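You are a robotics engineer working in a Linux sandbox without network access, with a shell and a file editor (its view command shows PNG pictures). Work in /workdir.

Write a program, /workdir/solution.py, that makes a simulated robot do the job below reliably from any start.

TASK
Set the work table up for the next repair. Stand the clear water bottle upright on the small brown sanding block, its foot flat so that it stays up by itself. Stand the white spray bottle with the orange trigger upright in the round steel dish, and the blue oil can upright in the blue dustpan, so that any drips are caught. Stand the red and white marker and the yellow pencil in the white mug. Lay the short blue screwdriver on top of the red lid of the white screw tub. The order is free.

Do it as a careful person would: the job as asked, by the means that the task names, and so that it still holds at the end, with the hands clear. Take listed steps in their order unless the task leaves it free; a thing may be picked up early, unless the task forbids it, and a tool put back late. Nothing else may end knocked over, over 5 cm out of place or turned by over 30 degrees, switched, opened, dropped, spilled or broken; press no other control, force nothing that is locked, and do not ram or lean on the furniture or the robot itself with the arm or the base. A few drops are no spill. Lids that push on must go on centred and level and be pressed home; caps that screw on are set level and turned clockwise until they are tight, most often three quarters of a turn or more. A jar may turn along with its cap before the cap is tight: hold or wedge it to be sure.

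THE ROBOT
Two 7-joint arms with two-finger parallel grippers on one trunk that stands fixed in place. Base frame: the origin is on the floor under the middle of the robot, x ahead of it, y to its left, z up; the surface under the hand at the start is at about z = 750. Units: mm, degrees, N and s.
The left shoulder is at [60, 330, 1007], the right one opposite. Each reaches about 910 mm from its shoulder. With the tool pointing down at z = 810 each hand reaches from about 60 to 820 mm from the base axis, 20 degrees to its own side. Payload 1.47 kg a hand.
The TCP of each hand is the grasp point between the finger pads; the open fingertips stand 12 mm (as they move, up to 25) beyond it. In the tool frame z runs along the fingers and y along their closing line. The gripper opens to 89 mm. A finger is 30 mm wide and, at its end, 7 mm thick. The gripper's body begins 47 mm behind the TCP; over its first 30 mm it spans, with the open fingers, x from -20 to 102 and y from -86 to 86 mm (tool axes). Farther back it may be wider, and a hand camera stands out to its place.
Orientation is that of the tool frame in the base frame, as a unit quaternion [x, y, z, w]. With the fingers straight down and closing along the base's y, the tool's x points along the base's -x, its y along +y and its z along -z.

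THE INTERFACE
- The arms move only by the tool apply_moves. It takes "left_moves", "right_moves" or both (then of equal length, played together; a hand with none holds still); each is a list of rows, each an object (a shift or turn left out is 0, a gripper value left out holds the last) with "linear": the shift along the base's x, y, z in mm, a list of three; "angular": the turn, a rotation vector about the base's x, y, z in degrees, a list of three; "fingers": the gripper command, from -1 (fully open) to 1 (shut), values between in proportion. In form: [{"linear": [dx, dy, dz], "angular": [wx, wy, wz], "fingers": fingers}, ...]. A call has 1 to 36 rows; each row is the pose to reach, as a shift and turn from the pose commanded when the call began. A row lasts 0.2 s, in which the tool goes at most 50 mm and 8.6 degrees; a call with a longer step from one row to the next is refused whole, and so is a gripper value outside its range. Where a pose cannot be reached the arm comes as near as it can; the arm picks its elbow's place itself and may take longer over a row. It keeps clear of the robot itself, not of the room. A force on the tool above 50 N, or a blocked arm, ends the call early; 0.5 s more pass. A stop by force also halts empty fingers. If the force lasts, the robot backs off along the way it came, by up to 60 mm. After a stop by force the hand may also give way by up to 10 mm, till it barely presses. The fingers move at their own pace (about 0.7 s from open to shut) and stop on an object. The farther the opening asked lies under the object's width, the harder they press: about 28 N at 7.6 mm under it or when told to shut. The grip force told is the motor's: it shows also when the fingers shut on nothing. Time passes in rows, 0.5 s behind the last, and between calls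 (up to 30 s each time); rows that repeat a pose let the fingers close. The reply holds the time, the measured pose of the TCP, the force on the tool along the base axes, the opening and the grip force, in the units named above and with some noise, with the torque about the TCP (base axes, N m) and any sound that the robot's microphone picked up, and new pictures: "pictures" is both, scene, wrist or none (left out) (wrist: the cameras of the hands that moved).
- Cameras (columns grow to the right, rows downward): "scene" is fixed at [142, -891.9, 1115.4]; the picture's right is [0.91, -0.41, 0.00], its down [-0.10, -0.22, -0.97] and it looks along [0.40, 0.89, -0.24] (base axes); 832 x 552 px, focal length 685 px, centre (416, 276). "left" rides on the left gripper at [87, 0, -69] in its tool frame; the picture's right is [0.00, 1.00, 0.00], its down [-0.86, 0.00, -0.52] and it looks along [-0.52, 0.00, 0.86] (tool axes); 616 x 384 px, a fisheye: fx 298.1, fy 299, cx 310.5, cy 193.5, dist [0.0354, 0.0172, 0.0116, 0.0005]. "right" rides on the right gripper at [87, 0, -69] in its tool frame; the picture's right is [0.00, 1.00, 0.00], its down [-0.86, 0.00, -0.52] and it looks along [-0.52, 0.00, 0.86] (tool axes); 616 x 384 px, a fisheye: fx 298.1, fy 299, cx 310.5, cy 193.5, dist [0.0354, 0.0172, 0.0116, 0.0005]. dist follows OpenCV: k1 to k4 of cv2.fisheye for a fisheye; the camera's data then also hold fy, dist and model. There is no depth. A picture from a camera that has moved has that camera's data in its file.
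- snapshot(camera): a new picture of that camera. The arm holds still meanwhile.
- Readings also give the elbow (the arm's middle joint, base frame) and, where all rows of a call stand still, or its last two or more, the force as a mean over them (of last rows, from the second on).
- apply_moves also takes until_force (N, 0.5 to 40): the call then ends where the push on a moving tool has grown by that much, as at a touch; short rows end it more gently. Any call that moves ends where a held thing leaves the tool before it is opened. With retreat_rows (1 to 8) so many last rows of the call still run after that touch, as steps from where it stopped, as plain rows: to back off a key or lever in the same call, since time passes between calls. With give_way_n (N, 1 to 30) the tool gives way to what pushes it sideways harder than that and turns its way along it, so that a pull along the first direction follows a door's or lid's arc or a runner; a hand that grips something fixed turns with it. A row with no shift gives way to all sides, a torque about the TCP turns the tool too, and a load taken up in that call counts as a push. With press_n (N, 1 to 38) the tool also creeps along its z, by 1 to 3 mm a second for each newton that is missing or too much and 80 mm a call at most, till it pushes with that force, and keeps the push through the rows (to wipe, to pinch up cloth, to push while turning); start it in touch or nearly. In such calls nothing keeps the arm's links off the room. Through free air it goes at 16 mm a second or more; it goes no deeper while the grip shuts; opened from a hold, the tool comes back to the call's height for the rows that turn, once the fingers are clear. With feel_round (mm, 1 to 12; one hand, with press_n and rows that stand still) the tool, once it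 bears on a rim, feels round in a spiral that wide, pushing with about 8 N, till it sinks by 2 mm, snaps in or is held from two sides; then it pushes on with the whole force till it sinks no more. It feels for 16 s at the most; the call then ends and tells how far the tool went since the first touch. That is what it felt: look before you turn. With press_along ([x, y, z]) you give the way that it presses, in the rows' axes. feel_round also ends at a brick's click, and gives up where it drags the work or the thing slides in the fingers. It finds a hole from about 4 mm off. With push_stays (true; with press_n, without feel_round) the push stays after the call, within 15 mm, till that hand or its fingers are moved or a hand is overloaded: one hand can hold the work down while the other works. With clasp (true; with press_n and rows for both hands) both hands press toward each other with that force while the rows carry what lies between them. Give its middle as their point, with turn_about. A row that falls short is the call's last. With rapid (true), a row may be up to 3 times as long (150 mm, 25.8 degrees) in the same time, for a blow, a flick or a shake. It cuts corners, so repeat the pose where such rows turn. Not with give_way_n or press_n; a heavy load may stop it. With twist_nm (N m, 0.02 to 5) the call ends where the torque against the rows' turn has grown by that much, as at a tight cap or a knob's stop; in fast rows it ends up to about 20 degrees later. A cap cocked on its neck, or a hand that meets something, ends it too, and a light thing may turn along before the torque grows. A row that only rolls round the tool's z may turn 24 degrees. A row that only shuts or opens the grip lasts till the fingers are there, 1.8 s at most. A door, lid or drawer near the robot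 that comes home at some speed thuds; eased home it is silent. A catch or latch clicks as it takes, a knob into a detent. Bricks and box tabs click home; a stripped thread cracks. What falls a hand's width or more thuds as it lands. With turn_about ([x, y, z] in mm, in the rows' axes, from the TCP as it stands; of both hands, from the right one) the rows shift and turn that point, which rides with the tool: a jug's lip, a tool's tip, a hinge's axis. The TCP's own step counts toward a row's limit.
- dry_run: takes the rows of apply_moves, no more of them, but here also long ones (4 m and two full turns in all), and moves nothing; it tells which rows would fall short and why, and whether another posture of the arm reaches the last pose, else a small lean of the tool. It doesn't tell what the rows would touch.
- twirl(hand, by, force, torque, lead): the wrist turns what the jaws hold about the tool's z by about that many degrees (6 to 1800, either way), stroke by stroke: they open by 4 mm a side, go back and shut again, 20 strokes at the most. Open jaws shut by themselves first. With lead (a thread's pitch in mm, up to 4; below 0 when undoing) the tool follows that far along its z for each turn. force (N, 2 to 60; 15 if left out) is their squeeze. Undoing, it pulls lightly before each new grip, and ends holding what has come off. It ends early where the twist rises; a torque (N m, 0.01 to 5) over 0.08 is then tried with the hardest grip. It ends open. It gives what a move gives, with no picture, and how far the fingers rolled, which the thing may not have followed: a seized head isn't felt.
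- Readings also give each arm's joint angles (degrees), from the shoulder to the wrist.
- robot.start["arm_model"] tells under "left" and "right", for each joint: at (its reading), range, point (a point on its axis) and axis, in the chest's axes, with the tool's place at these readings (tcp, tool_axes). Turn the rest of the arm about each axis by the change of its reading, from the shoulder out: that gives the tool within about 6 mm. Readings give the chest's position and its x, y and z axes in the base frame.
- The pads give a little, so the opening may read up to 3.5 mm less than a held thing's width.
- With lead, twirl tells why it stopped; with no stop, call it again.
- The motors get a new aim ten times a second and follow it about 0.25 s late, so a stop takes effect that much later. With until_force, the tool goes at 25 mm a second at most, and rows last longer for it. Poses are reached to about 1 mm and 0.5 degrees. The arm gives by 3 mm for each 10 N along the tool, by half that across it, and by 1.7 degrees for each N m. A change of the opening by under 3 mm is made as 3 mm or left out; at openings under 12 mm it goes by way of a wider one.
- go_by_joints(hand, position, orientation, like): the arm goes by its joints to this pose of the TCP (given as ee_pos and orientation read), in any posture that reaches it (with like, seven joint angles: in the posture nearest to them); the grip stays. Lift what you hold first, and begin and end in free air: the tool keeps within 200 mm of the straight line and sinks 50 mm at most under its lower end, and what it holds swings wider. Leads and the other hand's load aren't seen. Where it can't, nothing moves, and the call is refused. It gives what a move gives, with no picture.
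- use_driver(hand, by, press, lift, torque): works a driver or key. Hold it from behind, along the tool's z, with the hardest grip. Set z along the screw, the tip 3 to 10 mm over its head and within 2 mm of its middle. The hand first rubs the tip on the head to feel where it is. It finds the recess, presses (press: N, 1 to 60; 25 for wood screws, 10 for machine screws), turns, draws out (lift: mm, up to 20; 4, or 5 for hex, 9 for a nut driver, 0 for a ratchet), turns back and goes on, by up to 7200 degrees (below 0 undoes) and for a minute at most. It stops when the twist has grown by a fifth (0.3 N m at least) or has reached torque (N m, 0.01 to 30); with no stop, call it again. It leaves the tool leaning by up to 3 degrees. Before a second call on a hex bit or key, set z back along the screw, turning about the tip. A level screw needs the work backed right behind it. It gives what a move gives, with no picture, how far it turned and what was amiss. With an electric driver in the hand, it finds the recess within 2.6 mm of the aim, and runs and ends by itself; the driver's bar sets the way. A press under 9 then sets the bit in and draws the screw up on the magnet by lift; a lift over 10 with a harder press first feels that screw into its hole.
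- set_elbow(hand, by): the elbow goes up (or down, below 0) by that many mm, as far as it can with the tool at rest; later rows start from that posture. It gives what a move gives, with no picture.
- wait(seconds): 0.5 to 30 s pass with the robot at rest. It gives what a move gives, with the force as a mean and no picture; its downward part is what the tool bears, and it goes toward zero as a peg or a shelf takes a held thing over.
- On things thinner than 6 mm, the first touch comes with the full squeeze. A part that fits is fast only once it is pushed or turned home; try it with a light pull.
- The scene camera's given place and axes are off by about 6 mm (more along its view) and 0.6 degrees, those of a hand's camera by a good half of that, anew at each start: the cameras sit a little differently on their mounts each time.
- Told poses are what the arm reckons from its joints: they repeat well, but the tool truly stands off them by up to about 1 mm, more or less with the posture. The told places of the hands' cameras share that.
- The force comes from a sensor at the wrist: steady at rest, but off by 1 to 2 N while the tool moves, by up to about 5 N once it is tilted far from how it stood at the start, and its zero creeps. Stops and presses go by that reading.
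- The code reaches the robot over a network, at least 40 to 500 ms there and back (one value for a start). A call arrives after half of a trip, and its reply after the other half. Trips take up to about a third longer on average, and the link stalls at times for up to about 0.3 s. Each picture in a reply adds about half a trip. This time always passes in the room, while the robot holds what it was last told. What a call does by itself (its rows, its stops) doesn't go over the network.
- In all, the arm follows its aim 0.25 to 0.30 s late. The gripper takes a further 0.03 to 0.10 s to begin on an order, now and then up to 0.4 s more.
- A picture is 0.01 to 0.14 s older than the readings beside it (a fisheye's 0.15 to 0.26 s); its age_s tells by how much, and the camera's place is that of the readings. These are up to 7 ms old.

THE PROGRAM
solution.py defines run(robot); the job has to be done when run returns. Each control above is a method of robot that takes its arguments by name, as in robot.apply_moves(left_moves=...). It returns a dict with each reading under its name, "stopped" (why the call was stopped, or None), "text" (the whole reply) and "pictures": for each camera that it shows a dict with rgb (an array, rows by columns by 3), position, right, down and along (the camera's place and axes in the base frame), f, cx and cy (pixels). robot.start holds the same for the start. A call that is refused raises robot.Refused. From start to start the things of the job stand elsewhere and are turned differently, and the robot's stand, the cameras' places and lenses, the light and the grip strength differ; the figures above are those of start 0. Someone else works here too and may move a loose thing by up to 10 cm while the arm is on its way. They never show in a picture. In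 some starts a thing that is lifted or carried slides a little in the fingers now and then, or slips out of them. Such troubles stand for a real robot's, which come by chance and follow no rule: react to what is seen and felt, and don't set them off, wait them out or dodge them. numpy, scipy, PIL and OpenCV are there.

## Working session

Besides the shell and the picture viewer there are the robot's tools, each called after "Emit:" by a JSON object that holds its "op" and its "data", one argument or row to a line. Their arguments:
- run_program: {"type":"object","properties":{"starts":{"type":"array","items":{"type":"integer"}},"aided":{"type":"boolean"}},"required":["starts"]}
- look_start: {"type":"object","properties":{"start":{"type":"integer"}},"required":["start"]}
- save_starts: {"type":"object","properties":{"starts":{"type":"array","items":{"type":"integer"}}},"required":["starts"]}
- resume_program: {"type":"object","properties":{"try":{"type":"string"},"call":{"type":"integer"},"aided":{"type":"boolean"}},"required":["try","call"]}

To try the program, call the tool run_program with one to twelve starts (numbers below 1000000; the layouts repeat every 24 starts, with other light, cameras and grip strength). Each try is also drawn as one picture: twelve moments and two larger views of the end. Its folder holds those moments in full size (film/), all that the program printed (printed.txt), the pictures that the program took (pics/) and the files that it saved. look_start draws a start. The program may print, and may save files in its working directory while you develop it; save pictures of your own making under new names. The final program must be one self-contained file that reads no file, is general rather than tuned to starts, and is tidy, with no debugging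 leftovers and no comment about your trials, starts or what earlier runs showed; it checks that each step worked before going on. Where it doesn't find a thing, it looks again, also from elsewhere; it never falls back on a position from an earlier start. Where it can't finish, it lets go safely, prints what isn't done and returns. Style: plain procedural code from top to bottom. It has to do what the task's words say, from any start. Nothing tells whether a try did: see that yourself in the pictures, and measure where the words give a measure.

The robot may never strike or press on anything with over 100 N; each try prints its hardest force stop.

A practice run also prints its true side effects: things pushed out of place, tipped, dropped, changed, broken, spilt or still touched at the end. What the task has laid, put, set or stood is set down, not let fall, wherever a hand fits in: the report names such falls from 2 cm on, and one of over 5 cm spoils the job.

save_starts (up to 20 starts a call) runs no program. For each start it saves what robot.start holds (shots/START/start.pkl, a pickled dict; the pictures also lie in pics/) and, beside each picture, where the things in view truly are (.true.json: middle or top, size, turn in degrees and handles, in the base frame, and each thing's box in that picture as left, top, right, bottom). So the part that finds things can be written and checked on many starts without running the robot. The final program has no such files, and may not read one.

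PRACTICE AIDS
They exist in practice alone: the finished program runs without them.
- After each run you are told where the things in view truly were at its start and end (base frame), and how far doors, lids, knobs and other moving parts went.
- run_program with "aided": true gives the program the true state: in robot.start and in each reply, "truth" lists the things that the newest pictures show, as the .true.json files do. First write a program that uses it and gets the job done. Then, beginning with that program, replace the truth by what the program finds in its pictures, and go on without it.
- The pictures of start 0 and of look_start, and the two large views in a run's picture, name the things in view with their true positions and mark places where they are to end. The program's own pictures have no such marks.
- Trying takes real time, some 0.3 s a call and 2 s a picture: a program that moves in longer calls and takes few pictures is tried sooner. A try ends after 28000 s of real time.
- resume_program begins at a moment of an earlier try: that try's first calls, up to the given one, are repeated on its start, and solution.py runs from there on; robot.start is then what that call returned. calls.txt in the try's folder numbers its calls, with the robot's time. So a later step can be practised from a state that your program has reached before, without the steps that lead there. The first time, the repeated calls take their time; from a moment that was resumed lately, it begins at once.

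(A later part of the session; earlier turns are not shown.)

```bash
cd /workdir; sed -n 1,470p solution.py
```

```text
"""Set the work table up for the next repair.

The hand cameras find each thing by fitting a coloured solid model to the pictures. A kinematic model of
the arms then picks a hand, a grip and a path that keep clear of everything else. Each thing is looked at
again just before it is gripped, set down by touch, and checked afterwards.

Lengths are in mm and angles in degrees. A pose is a 4 x 4 matrix in the base frame.
"""
import cv2
import numpy as np
from scipy import ndimage
from scipy.sparse.csgraph import shortest_path
from scipy.spatial import ConvexHull, cKDTree
from scipy.spatial.transform import Rotation

TABLE = 750.0
FULL_OPENING = 89.0
HANDS = ("left", "right")
SIDE = {"left": 1, "right": -1}
UP = np.array([0.0, 0.0, 1.0])

# What the program knows: the robot, its last reply, the arm models and the poses of the things.
state = {}


class Trouble(Exception):
    """A step did not go as planned."""


# ---------------------------------------------------------------- poses

def shift(x=0.0, y=0.0, z=0.0):
    pose = np.eye(4)
    pose[:3, 3] = x, y, z
    return pose


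def turn(axis, angle):
    pose = np.eye(4)
    pose[:3, :3] = Rotation.from_euler(axis, angle, degrees=True).as_matrix()
    return pose


def moved(poses, offset):
    """The poses, shifted along the base axes."""
    poses = np.array(poses)
    poses[..., :3, 3] += offset
    return poses


def apply(pose, points):
    return points @ np.swapaxes(pose[..., :3, :3], -1, -2) + pose[..., None, :3, 3]


def turn_between(start, end):
    """Rotation vectors, in degrees about the base axes, that turn start into end."""
    change = end[..., :3, :3] @ np.swapaxes(start[..., :3, :3], -1, -2)
    return Rotation.from_matrix(change.reshape(-1, 3, 3)).as_rotvec(degrees=True).reshape(change.shape[:-1])


def heading(pose):
    return np.degrees(np.arctan2(pose[1, 0], pose[0, 0]))


def pointing(yaw, tilt):
    """The tool pointing down with its camera toward yaw, then tilted so that the fingers swing that way."""
    return turn("z", yaw) @ turn("y", -tilt) @ turn("x", 180)


# ---------------------------------------------------------------- the things

def lathe(*rings, depth=1.0):
    """An upright round solid from (height, radius) rings; depth flattens it along y."""
    a = np.linspace(0, 2 * np.pi, 20, endpoint=False)
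    return np.array([(r * c, r * s * depth, z) for z, r in rings for c, s in zip(np.cos(a), np.sin(a))])


def rod(height, *rings):
    """A round solid that lies along x at this height, from (x, radius) rings."""
    return lathe(*rings)[::2, ::-1] + height * UP


def slab(y0, y1, *outline):
    """A prism from y0 to y1 with an (x, z) outline."""
    return np.array([(x, y, z) for x, z in outline for y in (y0, y1)], float)


def strip(colour, half_width, half_thickness, *line):
    """A bent bar that follows an (x, z) line."""
    steps = [(dx * half_thickness, dz * half_thickness) for dx, dz in ((1, 0), (0, 1), (-1, 0), (0, -1))]
    return [(colour, slab(-half_width, half_width, *[(x + dx, z + dz) for x, z in pair for dx, dz in steps]))
            for pair in zip(line, line[1:])]


# Convex parts and their colours, in the order in which the things are looked for.
# The origin of a thing lies on the surface that it rests on.
SHAPES = {
    "tub": [("other", lathe((0, 48), (61, 53))),
            ("red", lathe((61, 56.5), (70.5, 56.5)))],
    "pan": [("blue", slab(-121, 121, (-102, 0), (-100, 3.5), (69, 3.5), (69, 0))),
            ("other", slab(-121, 121, (69, 0), (69, 3), (113, 1), (113, 0))),
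            ("blue", slab(-117, 117, (-102, 0), (-101, 54), (-93, 55), (-98, 0))),
            ("blue", slab(117, 121, (-102, 0), (-101, 53), (-22, 40), (100, 2), (100, 0))),
            ("blue", slab(-121, -117, (-102, 0), (-101, 53), (-22, 40), (100, 2), (100, 0))),
            ("blue", slab(-10, 10, (-100, 34), (-100, 51), (-225, 59), (-226, 47)))],
    "block": [("cork", slab(-30.5, 30.5, (-54, 0), (54, 0), (54, 28), (-54, 28)))],
    "can": [("blue", lathe((0, 39), (66, 39.5), (95, 19))),
            ("brass", lathe((95, 18.5), (109, 20))),
            ("brass", lathe((109, 8.5), (128, 8.5))),
            *strip("brass", 3.2, 2.5, (0, 126), (-14, 151), (-36, 170), (-65, 179), (-92, 181), (-121, 180)),
            *strip("blue", 7, 1, (39, 15), (61, 30), (61, 91), (53, 100), (19, 104)),
            *strip("white", 6, 1, (7, 127), (31, 130), (59, 118))],
    "bottle": [("clear", lathe((0, 29), (8, 31.5), (127, 32), (160, 23), (190, 13))),
               ("clear", lathe((190, 13), (199, 16))),
               ("blue", lathe((199, 15.7), (215.5, 15.2)))],
    "marker": [("red", rod(8.5, (-67.5, 8), (-60, 8))),
               ("white", rod(8.5, (-60, 8.6), (19, 8.8))),
               ("red", rod(8.5, (19, 9.3), (62, 9.8), (67.5, 7)))],
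    "pencil": [("other", rod(4, (-86, 3), (-67.5, 3))),
               ("yellow", rod(4, (-67.5, 3.9), (67.5, 3.9))),
               ("other", rod(4, (67.5, 3), (86, 3)))],
    "spray": [("white", lathe((0, 50), (6, 56.5), (85, 57), depth=0.55)),
              ("white", np.vstack([lathe((85, 57), (110, 53), (130, 43), depth=0.55), lathe((178, 15))])),
              ("white", lathe((178, 15), (200, 14))),
              ("orange", lathe((200, 16), (216, 17), (228, 14))),
              ("white", np.vstack([slab(-12, 12, (-42, 245), (-42, 261), (37, 249), (41, 227), (0, 233)),
                                   slab(-11, 11, (-39, 268), (27, 265))])),
              ("orange", slab(-8, 8, (-55, 246), (-56, 263), (-43, 263), (-43, 246))),
              ("orange", slab(-6, 6, (-39, 240), (-33, 238), (-36, 197), (-40, 195), (-44, 212)))],
    "mug": [("white", lathe((0, 36), (4, 39), (95, 40))),
            *strip("white", 6, 4, (39, 81), (60, 81), (72, 68), (72, 46), (58, 25), (39, 19))],
    "dish": [("other", lathe((0, 62), (39, 72))),
             ("white", lathe((39, 76), (41.5, 76)))],
    "screwdriver": [("blue", rod(16, (-6, 12), (8, 13))),
                    ("blue", rod(16, (8, 13), (22, 15.5), (40, 15.3), (46.5, 11))),
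                    ("white", rod(15.5, (-34, 2.5), (-6, 2.5))),
                    ("other", rod(15.5, (-47, 1), (-34, 3)))],
    "fan": [("white", np.vstack([slab(-50, 65, (0, 0), (42, 0), (30, 178), (0, 172)),
                                 slab(-82, 92, (0, 27), (34, 15), (31, 147), (0, 152)),
                                 slab(-82, 10, (54, 27), (50, 162))])),
            ("white", np.vstack([slab(-56, 9, (47, 70), (50, 106)), slab(-15, 19, (189, 71), (190, 113))])),
            ("white", apply(shift(265, 0, 94) @ turn("z", -20) @ turn("x", 90), lathe((0, 54), (94, 37)))),
            ("white", apply(shift(263, 0, 92) @ turn("z", -15) @ turn("x", 90),
                            lathe((-57, 94), (-33, 108), (0, 60))))],
}

# Where each thing goes, in the preferred order: small things first, while the hands have the most room.
GOALS = {"screwdriver": "tub", "marker": "mug", "pencil": "mug", "can": "pan", "spray": "dish", "bottle": "block"}
# The height at which a thing rests in or on its goal.
FLOOR = {"tub": 71, "mug": 7, "pan": 3.5, "dish": 14, "block": 30}
# How far from a goal's middle a thing may rest, along the goal's own x and y.
LEEWAY = {"tub": (30, 30), "mug": (42, 42), "pan": (55, 75), "dish": (18, 18), "block": (30, 11)}
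# The width of each thing where it is gripped.
WIDTH = {"screwdriver": 30, "marker": 17, "pencil": 7.5, "can": 39, "spray": 24, "bottle": 32}
HALF_LENGTH = {"marker": 67.5, "pencil": 86}
UPRIGHT = ("can", "spray", "bottle")
ROUND = ("bottle", "dish", "tub")


def on_end(name, pose):
    """Whether a thing is a pen that stands on one of its ends."""
    return name in HALF_LENGTH and abs(pose[2, 0]) > 0.7


def foot_of(name, pose):
    """The point on which a thing rests; that of a pen is its lower end."""
    if name in HALF_LENGTH:
        pose = pose @ shift(-np.copysign(HALF_LENGTH[name], pose[2, 0]), 0, WIDTH[name] / 2)
    return pose[:3, 3]


def skin(name, spacing):
    """Points all over the surface of a thing."""
    weights = np.array([(i, j, 30 - i - j) for i in range(31) for j in range(31 - i)]) / 30
    points = np.vstack([(weights @ part[ConvexHull(part).simplices]).reshape(-1, 3) for _, part in SHAPES[name]])
    return points[np.unique(np.round(points / spacing), axis=0, return_index=True)[1]]


# ---------------------------------------------------------------- the arms

def arm_model(start, hand):
    told = start["arm_model"][hand]
    points, axes = np.array(told["point"], float), np.array(told["axis"], float)
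    axes /= np.linalg.norm(axes, axis=1, keepdims=True)
    twists = np.zeros((7, 4, 4))
    twists[:, :3, :3] = np.cross(np.eye(3), axes[:, None])
    twists[:, :3, 3] = np.cross(points, axes)
    chest, tool = shift(*start["chest position"]), shift(*told["tcp"])
    chest[:3, :3], tool[:3, :3] = np.transpose(start["chest axes"]), np.transpose(told["tool_axes"])
    return {"at": np.array(told["at"]), "range": np.array(told["range"]), "points": points, "axes": axes,
            "twists": twists, "chest": chest, "tool": tool}


def forward(hand, joints):
    """The tool's pose, and a point and the axis of each joint, for one posture or an array of them."""
    arm = state["arms"][hand]
    angles = np.radians(joints - arm["at"])[..., None, None]
    links = np.eye(4) + np.sin(angles) * arm["twists"] + (1 - np.cos(angles)) * (arm["twists"] @ arm["twists"])
    link = arm["chest"]
    for i in range(7):
        link = links[..., i, :, :] = link @ links[..., i, :, :]
    turns = links[..., :3, :3]
    points = (turns @ arm["points"][..., None])[..., 0] + links[..., :3, 3]
    return link @ arm["tool"], points, (turns @ arm["axes"][..., None])[..., 0]


def track(hand, joints, poses, rounds, elbow_up=False):
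    """Move the joints as little as possible to reach the poses, as the robot does; also tell which arrive."""
    for _ in range(rounds):
        tool, points, axes = forward(hand, joints)
        twist = np.cross(tool[..., :3, :3], poses[..., :3, :3], axis=-2).sum(-1) / 2
        error = np.concatenate([(poses - tool)[..., :3, 3] / 300, twist], -1)
        effect = np.concatenate([np.cross(axes, tool[..., None, :3, 3] - points) / 300, axes], -1)
        if elbow_up:
            effect[..., 2, :] = 0
        damped = np.swapaxes(effect, -1, -2) @ effect + 0.002 * np.eye(6)
        step = np.degrees(effect @ np.linalg.solve(damped, error[..., None]))[..., 0]
        joints = joints + step / np.maximum(1, np.abs(step).max(-1, keepdims=True) / 25)
    return joints, np.abs(forward(hand, joints)[0] - poses)[..., :3, :].dot([100, 100, 100, 1]).max(-1) < 2


def inverse(hand, poses):
    """Postures with the elbow straight up that reach the poses, and which of them arrive."""
    wrist = poses[:, :3, 3] - 250 * poses[:, :3, 2] - forward(hand, np.zeros(7))[1][1]
    joints = np.tile([0.0, 10, 0, 100, 0, 70, 0], (len(poses), 1))
    joints[:, 0] = -SIDE[hand] * np.degrees(np.arctan2(wrist[:, 1], wrist[:, 0]))
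    tool = forward(hand, joints)[0]
    swing = np.cross(tool[:, :3, 2], poses[:, :3, 2])
    swing *= 1 + 0.3 * np.sum(swing ** 2, axis=1, keepdims=True)
    level = Rotation.from_rotvec(swing).as_matrix() @ tool[:, :3, :3]
    roll = np.arctan2(np.sum(poses[:, :3, 0] * level[:, :, 1], 1), np.sum(poses[:, :3, 0] * level[:, :, 0], 1))
    joints[:, 6] = -SIDE[hand] * np.degrees(roll)
    joints, arrived = track(hand, joints, poses, 12, elbow_up=True)
    return (joints + 180) % 360 - 180, arrived


def leeway(hand, joints):
    """How many degrees postures are from a joint's stop or from a stretched elbow."""
    low, high = state["arms"][hand]["range"].T.copy()
    low[3] = 22
    return np.minimum(joints - low, high - joints).min(-1)


def tip_reach(opening):
    """How far the fingertips stand beyond the TCP: they swing forward on their links as they close."""
    return np.sqrt(55 ** 2 - (opening / 2 - 9) ** 2) - 30


def hand_balls(opening):
    """Balls (x, y, z, radius) in the tool frame that cover the hand; the fingers come first."""
    tip, gap = tip_reach(opening), opening / 2
    balls = [(x, side * (gap + out), tip - back, radius) for side in (-1, 1)
             for out, back, radius, xs in ((4, 4, 4, (-11, -4, 4, 11)), (5, 14, 6, (-9, 0, 9)), (7, 27, 8, (-7, 7)),
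                                           (12, 44, 13, (-3, 3)), (24, 62, 16, (0,))) for x in xs]
    balls += [(0, side * (gap + 22), -68, 20) for side in (-1, 1)]
    balls += [(x, y, -57, 11) for x in (-10, 10) for y in (-44, -22, 0, 22, 44)]
    balls += [(0, y, z, radius) for y in (-26, 0, 26) for z, radius in ((-84, 30), (-116, 37))]
    return np.array(balls + [(0, 0, -155, 50), (-52, 0, -100, 23), (88, 0, -81, 24), (58, 0, -110, 16)], float)


def arm_balls(hand, joints, opening):
    """Centres and radii of balls that cover the hand and the arm in these postures."""
    tool, points, axes = forward(hand, joints)
    shoulder, elbow, wrist = points[..., 1, :], points[..., 3, :], points[..., 5, :]
    forearm, across = SIDE[hand] * axes[..., 4, :], axes[..., 5, :]
    links = [tool[..., :3, 3] - back * tool[..., :3, 2] for back in (200, 245, 280)]
    links += [wrist + back * forearm + out * across for back in (0, 70) for out in (-45, 45)]
    links += [wrist + back * forearm for back in (140, 210, 280)]
    links += [elbow + out * axes[..., 3, :] for out in (-35, 35)] + [(shoulder + elbow) / 2]
    balls = hand_balls(opening)
    centres = np.concatenate([apply(tool, balls[:, :3]), np.stack(links, -2)], -2)
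    return centres, np.concatenate([balls[:, 3], [50] * 7, [58] * 3, [70] * 3])


def other_hand(hand):
    return HANDS[hand == "left"]


def obstacles(hand, without=(), parked=True):
    """A search tree of points on everything that this hand could run into, with the other arm parked or as it is."""
    other = other_hand(hand)
    centres, radii = arm_balls(other, state["home"][other] if parked else joints_of(other), FULL_OPENING)
    ways = np.array([way for way in np.ndindex(3, 3, 3) if way != (1, 1, 1)]) - 1.0
    ways /= np.linalg.norm(ways, axis=1, keepdims=True)
    clouds = [(centres[:, None] + (radii[:, None, None] + 25) * ways)[radii > 15].reshape(-1, 3)]
    clouds += [apply(pose, state["skins"][name]) for name, pose in state["things"].items() if name not in without]
    points = np.vstack(clouds)
    return cKDTree(points[points[:, 2] > TABLE + 4], leafsize=48, compact_nodes=False, balanced_tree=False)


def distance(tree, points, limit=130):
    return np.minimum(tree.query(points, distance_upper_bound=limit)[0], limit)


def clearance(hand, joints, opening, tree):
    """The least gap between the arm and the obstacles, the table top or the room beyond the table's ends."""
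    centres, radii = arm_balls(hand, joints, opening)
    gaps = distance(tree, centres)
    gaps = np.minimum(gaps, np.where(radii > 15, centres[..., 2] - TABLE, np.inf))
    gaps = np.minimum(gaps, np.minimum(centres[..., 1] + 560, 800 - centres[..., 1]))
    return (gaps - radii).min(-1)


# ---------------------------------------------------------------- moving

def reading(hand, what):
    return state["reply"][f"{hand}_{what}"]


def joints_of(hand):
    return np.array(reading(hand, "joint angles"), float)


def tool_of(hand):
    pose = shift(*reading(hand, "ee_pos"))
    pose[:3, :3] = Rotation.from_quat(reading(hand, "orientation")).as_matrix()
    return pose


def held_pose():
    hand, _, grip = state["held"]
    return tool_of(hand) @ np.linalg.inv(grip)


def command(control, **arguments):
    """Call one of the robot's controls and keep its reply."""
    robot = state["robot"]
    try:
        reply = getattr(robot, control)(**arguments)
    except robot.Refused as refusal:
        raise Trouble(f"{control} was refused: {refusal}")
    state["reply"] = {**state["reply"], **reply}
    return reply


def play(hand, poses, **options):
    """Send poses of the tool as rows, and tell why the robot stopped early, if it did."""
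    for first in range(0, len(poses), 36):
        start = tool_of(hand)
        rows = [{"linear": (pose - start)[:3, 3].tolist(), "angular": turn_between(start, pose).tolist()}
                for pose in poses[first:first + 36]]
        stopped = command("apply_moves", **{f"{hand}_moves": rows}, **options)["stopped"]
        if stopped:
            return stopped
    return None


def line(start, end, pace):
    """Poses from start to end that set off and arrive softly, with pace mm a row at the most."""
    way, swing = (end - start)[:3, 3], turn_between(start, end)
    count = int(1.6 * max(np.linalg.norm(way) / pace, np.linalg.norm(swing) / 7)) + 2
    shares = (1 - np.cos(np.pi * np.arange(1, count + 1) / count)) / 2
    poses = moved([start] * count, shares[:, None] * way)
    poses[:, :3, :3] = Rotation.from_rotvec(shares[:, None] * swing, degrees=True).as_matrix() @ start[:3, :3]
    return poses


def follow(hand, poses):
    """Move the tool through these poses and make sure that it arrives."""
    stopped = play(hand, [*poses, poses[-1]])
    if stopped:
        raise Trouble(f"the {hand} arm stopped: {stopped}")
    if np.linalg.norm((tool_of(hand) - poses[-1])[:3, 3]) > 6:
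        raise Trouble(f"the {hand} arm fell short of its aim")


def glide(hand, pose, pace=16.0):
    follow(hand, line(tool_of(hand), pose, pace))


def creep(hand, pose, pace):
    """Go straight to a pose at pace mm a row, unless the hand or its load touches something; tell whether it did."""
    back = (tool_of(hand) - pose)[:3, 3]
    shares = np.linspace(1, 0, int(np.linalg.norm(back) / pace) + 2)[1:]
    return bool(play(hand, [*moved([pose] * len(shares), shares[:, None] * back), pose], until_force=4))


def set_fingers(hand, opening):
    row = {"fingers": 1 - 2 * opening / FULL_OPENING}
    command("apply_moves", **{f"{hand}_moves": [row] * 4})


def gaps_along(hand, start, end, tree):
    """The room that the arm has at each step from one posture straight to another."""
    joints = np.linspace(start, end, int(np.abs(end - start).max() / 3) + 2)
    heights = forward(hand, joints)[0][:, 2, 3] - TABLE
    return np.minimum(clearance(hand, joints, reading(hand, "opening"), tree), heights - 30)


def route(hand, target):
    """Postures that lead to the target posture by a short way with enough room."""
    tree = obstacles(hand, parked=False)
    stops = [joints_of(hand), target, state["home"][hand]]
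    between = np.linspace(stops[0], target, 4)
    tools = forward(hand, between)[0]
    for offset in (50 * UP, 110 * UP, 200 * UP, (-100, 0, 110), (-100, 0, 260), (0, SIDE[hand] * 120, 170),
                   -90 * tools[:, :3, 2]):
        high, arrived = track(hand, between, moved(tools, offset), 12)
        stops += list(high[arrived & (leeway(hand, high) > 3)])
    stops = np.array(stops)
    costs, checked = 30 + np.abs(stops[:, None] - stops).max(-1), set()
    while True:
        before = shortest_path(costs, indices=0, return_predecessors=True)[1]
        if before[1] < 0:
            raise Trouble(f"the {hand} arm has no clear way")
        way = [1]
        while way[0] != 0:
            way.insert(0, before[way[0]])
        unchecked = set(zip(way, way[1:])) - checked
        if not unchecked:
            return stops[way[1:]]
        for a, b in unchecked:
            gaps = gaps_along(hand, stops[a], stops[b], tree)
            given = min(gaps[0] if a == 0 else 40, gaps[-1] if b == 1 else 40) - 3
            costs[a, b] += 12 * max(0, min(given, 35) - gaps.min()) if gaps.min() > min(given, 6) else np.inf
        checked |= unchecked


def travel(hand, target):
    """Go to a posture through free air, in hops short enough to keep to the checked path."""
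    for stop in route(hand, target):
        hops = int((np.abs(stop - joints_of(hand)) / [45, 45, 45, 45, 45, 45, 100]).max()) + 1
        for joints in np.linspace(joints_of(hand), stop, hops + 1)[1:]:
            pose = forward(hand, joints)[0]
            try:
                reply = command("go_by_joints", hand=hand, position=pose[:3, 3].tolist(), like=joints.tolist(),
                                orientation=Rotation.from_matrix(pose[:3, :3]).as_quat().tolist())
            except Trouble:
                # Where a hop by joints is refused, the same path is sent as rows.
                follow(hand, forward(hand, np.linspace(joints_of(hand), joints, 30))[0])
                continue
            if reply["stopped"]:
                raise Trouble(f"the {hand} arm stopped: {reply['stopped']}")


def watch_pose(hand):
    """Where an idle hand waits: high up on its own side, with its camera on the table."""
    return shift(380, SIDE[hand] * 360, 1175) @ turn("x", -SIDE[hand] * 15) @ pointing(0, 30)


def go_home(hand):
    if np.abs(joints_of(hand) - state["home"][hand]).max() > 5:
        travel(hand, state["home"][hand])


# ---------------------------------------------------------------- pictures

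# The middle and half width of the hue of each strong colour, and the saturation from which it counts in full.
HUES = {"blue": (223, 12, 0.38), "red": (2, 10, 0.4), "orange": (21, 9, 0.55), "cork": (34, 10, 0.34),
        "brass": (40, 9, 0.38), "yellow": (51, 9, 0.36)}
ALIKE = {colour: [other for other in HUES if abs(HUES[other][0] - HUES[colour][0]) < 20] for colour in HUES}
COLOURS = (*HUES, "white", "clear")
# How far a pose may give, as shifts along and turns about the base axes (a camera's own axes for its mount).
SLIDING = np.diag([40, 40, 0, 0, 0, 40])
LOOSE = np.diag([20, 20, 2, 2, 2, 30])
MOUNT_PLAY = (2.3, 2.3, 5.5, 0.3, 0.3, 0.3)
# The share of its outline that it takes to find a thing, and to believe that it is still where it was.
SURE, FAINT = 0.48, 0.33
WHOLE_TABLE = ((180, 960), (-620, 780))


def ramp(values, low, high):
    return np.clip((values - low) / (high - low), 0, 1)


def colour_maps(rgb):
    """The picture's smoothed logarithm, and for each colour how well each pixel matches it."""
    picture = cv2.GaussianBlur(rgb.astype(np.float32), (0, 0), 0.7) + 4
    tints = np.log(picture) - np.log(picture).mean(-1, keepdims=True)
    greys = (np.abs(tints).max(-1) < 0.25) & (picture.min(-1) > 30) & (picture.max(-1) < 245)
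```

```bash
cd /workdir; sed -n 471,930p solution.py
```

```text
    cast = np.median(tints[greys], 0) * ramp(picture.max(-1, keepdims=True), 262, 240)
    hue, saturation, value = cv2.split(cv2.cvtColor(picture / np.exp(cast), cv2.COLOR_RGB2HSV))
    maps = [ramp(np.abs((hue - middle + 180) % 360 - 180), half + 7, half) * ramp(saturation, full - 0.17, full)
            * ramp(value, 22, 42) for middle, half, full in HUES.values()]
    pale = ramp(saturation, 0.38, 0.24) * ramp(np.log(value / np.percentile(value, 97)), -1.9, 0.1)
    return np.log(picture + 12), np.array([*maps, pale, pale], np.float32)


def project(view, points):
    """The pixels on which points in the base frame appear."""
    x, y, z = np.moveaxis(((points - view["pose"][:3, 3]) @ view["pose"][:3, :3]).astype(np.float32), -1, 0)
    off_axis = np.hypot(x, y) + 1e-9
    angle = np.minimum(np.arctan2(off_axis, z), 1.3)
    scale = angle * np.polyval(np.float32([*view["dist"][::-1], 1]), angle ** 2) / off_axis
    return np.stack([view["cx"] + view["f"] * x * scale, view["cy"] + view["fy"] * y * scale], -1).astype(np.float32)


def sample(image, pixels):
    return cv2.remap(image, pixels, None, cv2.INTER_LINEAR)


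def arms_mask(view):
    """Zero where the robot's own arms may cover the picture, one elsewhere."""
    mask = np.ones(view["rgb"].shape[:2], np.float32)
    ring = lathe((0, 1))[:, :2]
    for hand in HANDS:
        for centre, radius in zip(*arm_balls(hand, joints_of(hand), reading(hand, "opening"))):
            ray = centre - view["pose"][:3, 3]
            if ray @ view["pose"][:3, 2] > radius + 4:
                disc = centre + (radius + 1) * ring @ np.linalg.svd(ray[None])[2][1:]
                cv2.fillConvexPoly(mask, project(view, disc).astype(np.int32), 0)
    return mask


def make_view(hand, picture):
    """A picture with its camera's corrected pose and the maps that the fitting works on."""
    told = shift(*picture["position"])
    told[:3, :3] = np.transpose([picture["right"], picture["down"], picture["along"]])
    view = dict(picture, hand=hand, told=told, pose=told @ state["mounts"][hand])
    view["open"] = arms_mask(view)
    view["logs"], view["maps"] = colour_maps(picture["rgb"])
    return view


def snap(*hands):
    if state["held"]:
        state["things"][state["held"][1]] = held_pose()
    return [make_view(hand, command("snapshot", camera=hand)["pictures"][hand]) for hand in hands]


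# ---------------------------------------------------------------- fitting the models

def prepare_shapes():
    corners = {name: np.vstack([part for _, part in parts]) for name, parts in SHAPES.items()}
    middles = {name: (points.min(0) + points.max(0))[None] / 2 for name, points in corners.items()}
    state["corners"], state["middles"] = corners, middles
    state["radii"] = {name: np.linalg.norm(corners[name] - middles[name], axis=1).max() for name in SHAPES}
    state["planes"] = {name: [np.unique(ConvexHull(part).equations.round(4), axis=0) for _, part in parts]
                       for name, parts in SHAPES.items()}


def middle_of(name, pose):
    return apply(pose, state["middles"][name])[0]


def differ(name, one, other):
    """How far the points of a thing lie apart in two poses, at the most."""
    return np.linalg.norm(apply(one, state["corners"][name]) - apply(other, state["corners"][name]), axis=1).max()


def silhouette(part, eye, spacing):
    """Points along the outline of a convex part as seen from the eye, and their outward normals."""
    toward = part.mean(0) - eye
    across = np.cross(toward, (0.48, 0.6, 0.64))
    flat = (part - eye) @ np.array([across, np.cross(toward, across) / np.linalg.norm(toward), toward]).T
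    flat = (flat[:, :2] / np.maximum(flat[:, 2:], 1)).astype(np.float32)
    corners = part[cv2.convexHull(flat, returnPoints=False)[:, 0]]
    edges = np.roll(corners, -1, 0) - corners
    normals = np.cross(edges, corners - eye)
    sizes = np.linalg.norm(normals, axis=1) + 1e-9
    ends = np.cumsum(sizes / np.sum((corners + edges / 2 - eye) ** 2, 1))
    marks = np.arange(min(spacing, ends[-1]) / 2, ends[-1], spacing)
    side = np.searchsorted(ends, marks)
    share = 1 - (ends[side] - marks) / np.diff(ends, prepend=0)[side]
    return corners[side] + share[:, None] * edges[side], (normals / sizes[:, None])[side]


def entry(planes, eye, points, open_top):
    """How far along the rays from the eye to the points each meets a convex part; infinite where it misses."""
    slope = (points - eye) @ planes[:, :3].T + 1e-12
    shares = -(planes[:, :3] @ eye + planes[:, 3]) / slope
    entries, last = np.where(slope < 0, shares, 0), np.where(slope > 0, shares, np.inf).min(1)
    met = np.where(open_top & (planes[entries.argmax(1), 2] > 0.999), last, entries.max(1))
    return np.where(entries.max(1) < last, met, np.inf)


def outline(view, name, pose):
    """The edges that a thing in this pose would show: points, outward normals and the index of each one's colour."""
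    eye = view["pose"][:3, 3]
    spacing = np.clip(state["radii"][name] / np.linalg.norm(middle_of(name, pose) - eye) / 14, 0.008, 0.025)
    pieces = [(*silhouette(apply(pose, part), eye, spacing), COLOURS.index(colour))
              for colour, part in SHAPES[name] if colour in COLOURS]
    points, normals = (np.vstack([piece[i] for piece in pieces]) for i in (0, 1))
    colours = np.concatenate([[colour] * len(spots) for spots, _, colour in pieces])
    ranges = np.linalg.norm(points - eye, axis=1, keepdims=True)
    beside = points + normals * ranges * 2 / view["f"]
    keep = sample(view["open"], project(view, beside[None]))[0] > 0.99
    for other, place in {**state["things"], name: pose}.items():
        toward = middle_of(other, place) - eye
        aside = toward @ toward - ((points - eye) @ toward / ranges[:, 0]) ** 2
        near = np.flatnonzero(keep & (aside < (state["radii"][other] + 6) ** 2))
        if len(near):
            local = apply(np.linalg.inv(place), np.vstack([eye, beside[near]]))
            for (colour, _), planes in zip(SHAPES[other], state["planes"][other]):
                met = entry(planes, local[0], local[1:], other == "mug")
                if other != name and colour in HUES:
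                    alike = np.isin(colours[near], [COLOURS.index(hue) for hue in ALIKE[colour]])
                    met[alike] = entry(planes - [0, 0, 0, 6], local[0], local[1:][alike], False)
                else:
                    alike = (np.array(COLOURS)[colours[near]] == colour) & (other == name)
                keep[near] &= met >= np.where(alike, np.inf, 1)
    return points[keep], normals[keep], colours[keep]


def find_edges(view, points, normals, colours, reach):
    """How far along its normal the picture's edge lies from each point, how clear it is, and a pixel's size there."""
    pixel = np.linalg.norm(points - view["pose"][:3, 3], axis=1) / view["f"]
    width = np.maximum(reach / pixel, 1.5)
    half = int(min(2 * width.max(), 40)) + 3
    steps = np.arange(-half, half + 1.0)
    pixels = project(view, points[:, None] + (pixel[:, None] * steps)[..., None] * normals[:, None])
    logs, match = sample(view["logs"], pixels), np.zeros(pixels.shape[:2], np.float32)
    for colour in np.unique(colours):
        match[colours == colour] = sample(view["maps"][colour], pixels[colours == colour])
    contrast = np.linalg.norm(logs[:, 3:-1] - logs[:, 1:-3], axis=2) * (sample(view["open"], pixels[:, 4:]) > 0.99)
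    inside, outside, steps = match[:, :-4], match[:, 4:], steps[2:-2]
    pale = ramp(inside, 0.25, 0.5) * np.where((inside > outside) | (colours == COLOURS.index("clear"))[:, None], 1, 0.4)
    fits = np.where(colours[:, None] < len(HUES), inside * (1 - outside), pale)
    peaks = steps[((fits * contrast) ** 2 * np.exp(-(steps / width[:, None]) ** 2 / 2)).argmax(1)]
    close = np.abs(steps - peaks[:, None]) < 2.5
    weights = close * contrast ** 2 + 1e-9
    offsets = (weights * steps).sum(1) / weights.sum(1)
    clarity = ramp((fits * ramp(contrast, 0.05, 0.3) * close).max(1), 0.1, 0.5) * np.exp(-(offsets / width) ** 2 / 4)
    return offsets * pixel, clarity, pixel


def nudge(pose, twist, centre):
    """The pose after a small shift and a small turn about a centre."""
    change = shift(*(centre + twist[:3]))
    change[:3, :3] = Rotation.from_rotvec(twist[3:], degrees=True).as_matrix()
    return change @ shift(*-centre) @ pose


def equations(view, name, pose, reach):
    """Weighted rows that tell how a thing's pose and the camera's mount should change, with their right-hand side."""
    points, normals, colours = outline(view, name, pose)
    if len(points) < 4:
        return np.zeros((0, 13))
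    offsets, clarity, pixel = find_edges(view, points, normals, colours, reach)
    eye, axes = view["pose"][:3, 3], view["pose"][:3, :3]
    rows = np.column_stack([normals, np.radians(np.cross(points - middle_of(name, pose), normals)),
                            -normals @ axes, -np.radians(np.cross(points - eye, normals)) @ axes, offsets])
    weights = clarity * np.where(colours < len(HUES), 1, 0.6) / (0.7 + 0.7 * pixel) * min(1, 40 / len(points)) ** 0.5
    return rows * weights[:, None]


def refine(views, name, pose, reaches, play):
    """Draw a thing's outline onto the edges in the pictures, looking for them within ever shorter reaches."""
    given = np.zeros(play.shape[1])
    for reach in reaches:
        rows = np.vstack([equations(view, name, pose, reach) for view in views])
        effect = rows[:, :6] @ play
        step = np.linalg.solve(effect.T @ effect + np.eye(len(given)), effect.T @ rows[:, 12] - given)
        pose, given = nudge(pose, play @ step, middle_of(name, pose)), given + step
    return pose


def calibrate(views):
    """Fit the mounts of both cameras together with the poses of all things."""
    names = [name for name in state["things"] if name != "fan"]
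    play = np.concatenate([MOUNT_PLAY] * 2 + [SLIDING.diagonal()] * len(names))
    given = np.zeros(len(play))
    for reach in (5, 4, 3, 2, 2):
        blocks = []
        for view in views:
            for i, name in enumerate(names):
                rows = equations(view, name, state["things"][name], reach)
                block = np.zeros((len(rows), len(names) + 2, 6))
                block[:, i + 2], block[:, HANDS.index(view["hand"])] = rows[:, :6], rows[:, 6:12]
                blocks.append(np.column_stack([block.reshape(-1, len(play)) * play, rows[:, 12]]))
        effect, misses = np.vstack(blocks)[:, :-1], np.vstack(blocks)[:, -1]
        step = np.linalg.solve(effect.T @ effect + np.eye(len(play)), effect.T @ misses - given)
        given, twists = given + step, (step * play).reshape(-1, 6)
        for hand, twist in zip(HANDS, twists):
            state["mounts"][hand] = state["mounts"][hand] @ nudge(np.eye(4), twist, np.zeros(3))
        for name, twist in zip(names, twists[2:]):
            state["things"][name] = nudge(state["things"][name], twist, middle_of(name, state["things"][name]))
        for view in views:
            view["pose"] = view["told"] @ state["mounts"][view["hand"]]


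def support(views, name, pose, reach):
    """What share of a thing's outline the pictures bear out, each colour by itself, and how many points are in view."""
    found, expected = np.zeros((2, len(COLOURS)))
    for view in views:
        points, normals, colours = outline(view, name, pose)
        if len(points):
            np.add.at(found, colours, find_edges(view, points, normals, colours, reach)[1])
            np.add.at(expected, colours, 1)
    weights = np.sqrt(expected) * np.where(np.arange(len(COLOURS)) < len(HUES), 1, 0.5)
    share = weights @ (found / (expected + 3)) / (weights.sum() + 1)
    if name == "pencil" and name in state["handled"] and rests_at_goal(name, pose):
        # Little of the thin pencil shows in the mug, and nothing else there is yellow.
        share *= 1.8
    return share, expected.sum()


# ---------------------------------------------------------------- searching

def plan_view(views, colour, grid):
    """How well a colour fits at each point of a level grid, by the pictures that look down on it."""
    total, seen = 0, 0.02
    for view in views:
        pixels, rays = project(view, grid), (grid - view["pose"][:3, 3]).astype(np.float32)
        weight = sample(view["open"], pixels) * (rays[..., 2] ** 2 / np.sum(rays ** 2, -1)) ** 2
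        total, seen = total + weight * sample(view["maps"][COLOURS.index(colour)], pixels), seen + weight
    return total / seen


def guesses(views, name, rest, area, count):
    """The likeliest poses within an area for a thing that rests in a given way, from its outline as seen from above."""
    cell = 4.0
    xs, ys = np.arange(*area[0], cell), np.arange(*area[1], cell)
    layers = {}
    for colour, part in SHAPES[name]:
        if colour in COLOURS[:-1]:
            part = apply(rest, part)
            layers.setdefault((colour, round(part[:, 2].mean() / 25)), []).append(part)
    yaws = range(0, 360, 360 if name in ROUND and rest[2, 2] > 0.9 else 10)
    scores = np.zeros((len(yaws), len(ys), len(xs)), np.float32)
    for (colour, _), parts in layers.items():
        plan = plan_view(views, colour, np.stack(np.meshgrid(xs, ys, np.vstack(parts)[:, 2].mean()), -1)[:, :, 0])
        half = int(np.linalg.norm(np.vstack(parts)[:, :2], axis=1).max() / cell) + 5
        for i, yaw in enumerate(yaws):
            inside = np.zeros((2 * half + 1, 2 * half + 1), np.uint8)
            for part in parts:
                corners = np.round(apply(turn("z", yaw), part)[:, :2] / cell + half).astype(np.int32)
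                cv2.fillConvexPoly(inside, cv2.convexHull(corners), 1)
            around = cv2.dilate(inside, np.ones((7, 7))) - inside
            kernel = (inside / inside.sum() - around / around.sum()) * np.sqrt(around.sum())
            scores[i] += cv2.filter2D(plan, -1, kernel.astype(np.float32), borderType=cv2.BORDER_REPLICATE)
    peaks = np.argwhere(scores == ndimage.maximum_filter(scores, (5, 7, 7), mode=("wrap", "nearest", "nearest")))
    peaks = peaks[np.argsort(-scores[tuple(peaks.T)])[:count]]
    return [shift(xs[k], ys[j]) @ turn("z", yaws[i]) @ rest for i, j, k in peaks]


def best_of(views, name, poses, reach, play=None):
    """Refine the most promising of these poses and return the support for the best, and that pose."""
    poses = sorted(poses, key=lambda pose: -support(views, name, pose, 6)[0])[:4]
    poses = [refine(views, name, pose, (9, 6, 4, 3), play_of(name, pose) if play is None else play) for pose in poses]
    return max(((support(views, name, pose, reach)[0], pose) for pose in poses), key=lambda pair: pair[0])


def swings(name, pose, pivot, axes):
    """The twists that turn a thing by one degree about these axes through a pivot."""
    return np.hstack([np.radians(np.cross(axes, middle_of(name, pose) - pivot)), axes])


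def play_of(name, pose):
    """A thing flat on the table slides and turns, a leaning pen swings about its foot, any other may tilt or sink."""
    if abs(pose[2, 3] - TABLE) < 0.01 and pose[2, 2] > 0.9999:
        return SLIDING
    if name in HALF_LENGTH:
        return np.vstack([4 * np.eye(6)[:2], 6 * swings(name, pose, foot_of(name, pose), np.eye(3))]).T
    return LOOSE


def leaning_poses(name):
    """The poses that a pen may settle into, with its foot on the mug's floor and its shaft on the rim."""
    floor = state["things"]["mug"] @ shift(z=FLOOR["mug"] + WIDTH[name] / 5)
    centred = shift(-HALF_LENGTH[name], 0, -WIDTH[name] / 2)
    rim = 36 - WIDTH[name] / 2
    return [floor @ turn("z", yaw) @ shift(-foot, aside) @ turn("y", 90 + lean) @ centred @ turn("z", end)
            for foot, aside in ((rim - 3, 0), (12, 0), (16, -17), (16, 17))
            for lean in [np.degrees(np.arctan2(foot + np.sqrt(rim ** 2 - aside ** 2), 86))]
            for yaw in range(0, 360, 15) for end in ((0, 180) if name == "marker" else (0,))]


def propped_poses(name):
    """The ways in which a dropped pen may rest with one end on the table and the other on something or in the air."""
    return [shift(z=TABLE + HALF_LENGTH[name] * np.sin(np.radians(abs(tilt)))) @ turn("y", tilt)
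            for tilt in (12, 32, 52, 72, 90, -12, -32, -52, -72, -90) if tilt > 0 or name == "marker"]


def rests_at_goal(name, pose):
    """Whether a thing in this pose rests at its goal as it should."""
    goal = GOALS[name]
    pose = np.linalg.inv(state["things"][goal] @ shift(z=FLOOR[goal])) @ pose
    foot = foot_of(name, pose)
    if name in HALF_LENGTH:
        rests, spot = on_end(name, pose) and foot[2] < 20, (foot + middle_of(name, pose)) / 2
    else:
        rests, spot = pose[2, 2] > 0.99 and abs(foot[2]) < 11, foot
    return bool(rests and np.linalg.norm(spot[:2] / LEEWAY[goal]) < 1)


def locate(views, name, area, reach=3.0):
    """The best pose for a thing, be it on the table within an area or at its goal, and the support for it."""
    starts = [guesses(views, name, shift(z=TABLE), area, 10)]
    if name in state["things"]:
        starts.append([state["things"][name]])
    if name in state["handled"]:
        starts.append(leaning_poses(name) if name in HALF_LENGTH else goal_poses(name)[0])
    finds = [best_of(views, name, poses, reach) for poses in starts]
    favour = [0.1 * (name in state["handled"] and rests_at_goal(name, pose)) for _, pose in finds]
    share, pose = finds[np.argmax(np.add([share for share, _ in finds], favour))]
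    if name in state["fallen"] and name in HALF_LENGTH:
        bar = min(share, 0.7) if rests_at_goal(name, pose) else share + 0.06
        for rest in propped_poses(name) if bar < 0.86 else []:
            better, propped = best_of(views, name, guesses(views, name, rest, area, 6), reach)
            if better > bar:
                bar, share, pose = better, better, propped
    return share, pose


def review(views, name, wanted):
    """Follow a thing that may have moved, and tell whether it is seen, missing or hidden."""
    known, enough = state["things"][name], 20 if wanted else 40
    share, count = support(views, name, known, 3)
    if wanted or (count > enough and share < FAINT):
        better, pose = locate(views, name, known[:2, 3:] + [-130, 130])
        if better > max(SURE, share + (0.12 if wanted else 0.3)) and support(views, name, pose, 3)[1] > enough:
            state["things"][name] = pose
            return "seen"
    if wanted and share > SURE:
        state["things"][name] = refine(views, name, known, (3, 2), play_of(name, known) / 20)
    return "seen" if share > FAINT else "missing" if count > enough else "hidden"


def follow_slide(views):
    """Correct the grip if the held thing has slid or swung between the pads."""
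    hand, name, _ = state["held"]
    tool, known = tool_of(hand), state["things"][name]
    pads, axes = tool[:3, 3] + 10 * tool[:3, 2], tool[:3, :3].T
    shifts = np.pad([*1.5 * axes, 5 * UP], ((0, 0), (0, 3)))
    play = np.vstack([shifts, swings(name, known, pads, axes) * [[0.5], [1.5 if name in UPRIGHT else 5], [0.5]]]).T
    poses = [nudge(known, np.append(-drop * UP, swing * axes[1]), pads)
             for drop in range(0, 36, 7) for swing in range(-24, 25, 6)]
    share, still = best_of(views, name, [known], 2, play)
    better, slid = best_of(views, name, poses, 2, play)
    share, pose = (better, slid) if better > share + 0.06 else (share, still)
    if differ(name, known, pose) > 10 and share > max(SURE, support(views, name, known, 3)[0] + 0.1):
        state["things"][name], state["held"] = pose, (hand, name, np.linalg.inv(pose) @ tool)


def look(wanted):
    """Take pictures with both hands, follow whatever has moved, and tell what they show of the wanted thing."""
    views, held = snap(*HANDS), state["held"] and state["held"][1]
    for name in state["things"]:
        if name not in (wanted, held, "fan"):
            review(views, name, False)
    if held and held != "screwdriver":
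        follow_slide(views)
    return review(views, wanted, True) if wanted != held else "seen"


def tour(swing):
    """Pictures of the whole table from well above everything on it, with the cameras swung round by an angle."""
    views = []
    for hand in HANDS:
        go_home(other_hand(hand))
        side = SIDE[hand]
        poses = np.array([shift(x - abs(swing), max(side * y, -370), 1150) @ pointing(side * yaw + swing, 27)
                          for x, y, yaw in ((380, 90, -25), (600, 110, -15), (620, 330, 0), (470, 520, 50))])
        postures, arrived = inverse(hand, poses)
        for posture in [*postures[arrived & (leeway(hand, postures) > 5)], state["home"][hand]]:
            travel(hand, posture)
            views += snap(hand)
    return views


def search():
    """Look for the lost things all over the table, and again from elsewhere for any that are not found."""
    views = snap(*HANDS)
    for swing in (0, 45, -45):
        views = views[-12:] + tour(swing)
        if not state["things"]:
            for name in SHAPES:
                share, pose = locate(views, name, WHOLE_TABLE, reach=4)
                if share > SURE:
                    state["things"][name] = pose
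            calibrate(views)
        for name in [name for name in SHAPES if name in state["lost"]]:
            share, pose = 0, state["things"].get(name)
            if pose is not None:
                share = support(views, name, pose, 3)[0]
            if share < 0.75:
                share, pose = locate(views, name, WHOLE_TABLE)
            if share > (FAINT if name == "fan" else SURE):
                state["things"][name] = pose
                state["lost"].remove(name)
        if not state["lost"]:
            return


# ---------------------------------------------------------------- planning

def open_for(name):
    """How wide the fingers open to go round a thing."""
    return WIDTH[name] + (36 if name in UPRIGHT else 28)


def pinch(name, point, yaw, tilt, sink):
    """The tool's pose in a thing's frame, with the pads on this point and their lowest edge sink below it."""
    sine, cosine = np.sin(np.radians(abs(tilt))), np.cos(np.radians(tilt))
    inward = min(sink / max(sine, 1e-6), 30) / 2
    beyond = tip_reach(WIDTH[name]) - (sink - inward * sine) / cosine
    return shift(*point) @ pointing(yaw, tilt) @ shift(np.sign(tilt) * (15 - inward), 0, -beyond)


def pen_grips(name, standing):
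    """Grips near an end of a pen, from any side if it stands; if it lies, also others that serve to move it."""
    radius, spots = (9, (-54, -48)) if name == "marker" else (4, (-62, -50, -38))
    ways = [(turn("x", roll) @ turn("z", yaw) @ pinch(name, (x, 0, 0), 0, tilt, radius - 0.8),
             abs(tilt - 35) / 10 + (x - spots[0]) / 8)
            for x in spots for yaw in (0, 180) for tilt in (25, 35, 45)
            for roll in (range(0, 360, 45) if standing else (0,))]
    ways += [(turn("x", roll) @ pinch(name, (x, 0, 0), yaw, tilt, radius - 0.8 - abs(roll) / 2.8),
              3 + abs(x) / 15 + tilt / 20 + abs(roll))
             for x in (-50, -25, 0, 25, 50) for yaw in (0, 180) for tilt in (0, 30)
             for roll in ((-15, 0, 15) if name == "marker" else (0,))]
    return [(shift(z=radius) @ way, cost) for way, cost in ways]


def grips(name, pose):
    """The ways to grip a thing that rests in this pose, and a cost for each."""
    if name == "bottle":
        ways = [(pinch(name, (0, 0, 207), yaw, tilt, 14), tilt / 5)
                for yaw in range(0, 360, 15) for tilt in (0, 25)]
    elif name == "spray":
        ways = [(pinch(name, (0, 0, 249), yaw, tilt, 19), abs(tilt) / 5)
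                for yaw in (0, 180) for tilt in (-20, 0, 20, 35)]
    elif name == "can":
        ways = [(pinch(name, (0, 0, 102), yaw + skew, tilt, 7.5 if tilt else 5),
                 abs(skew) / 12 + (abs(tilt) / 25 if tilt else 2))
                for yaw, tilts in ((0, (0, -8, -16, -25)), (180, (30, 40, 50))) for tilt in tilts
                for skew in (-25, 0, 25)]
    elif name == "screwdriver":
        ways = [(shift(x, 0, 15) @ turn("x", roll) @ pinch(name, (0, 0, 0), yaw, tilt, 13 - abs(roll) / 2.5),
                 abs(tilt) / 15 + abs(x - 18) / 8 + abs(roll) / 3)
                for x in (10, 18, 26) for yaw in (0, 180) for tilt in (-15, 0, 15, 25, 35, 45) for roll in (-15, 0, 15)]
    else:
        ways = pen_grips(name, on_end(name, pose))
    return np.array([way for way, _ in ways]), np.array([cost for _, cost in ways])


def goal_poses(name):
    """The poses in which a thing may be let go at its goal, and a cost for each."""
    goal = state["things"][GOALS[name]] @ shift(z=FLOOR[GOALS[name]])
    yaws = [turn("z", yaw) for yaw in range(0, 360, 18)]
```

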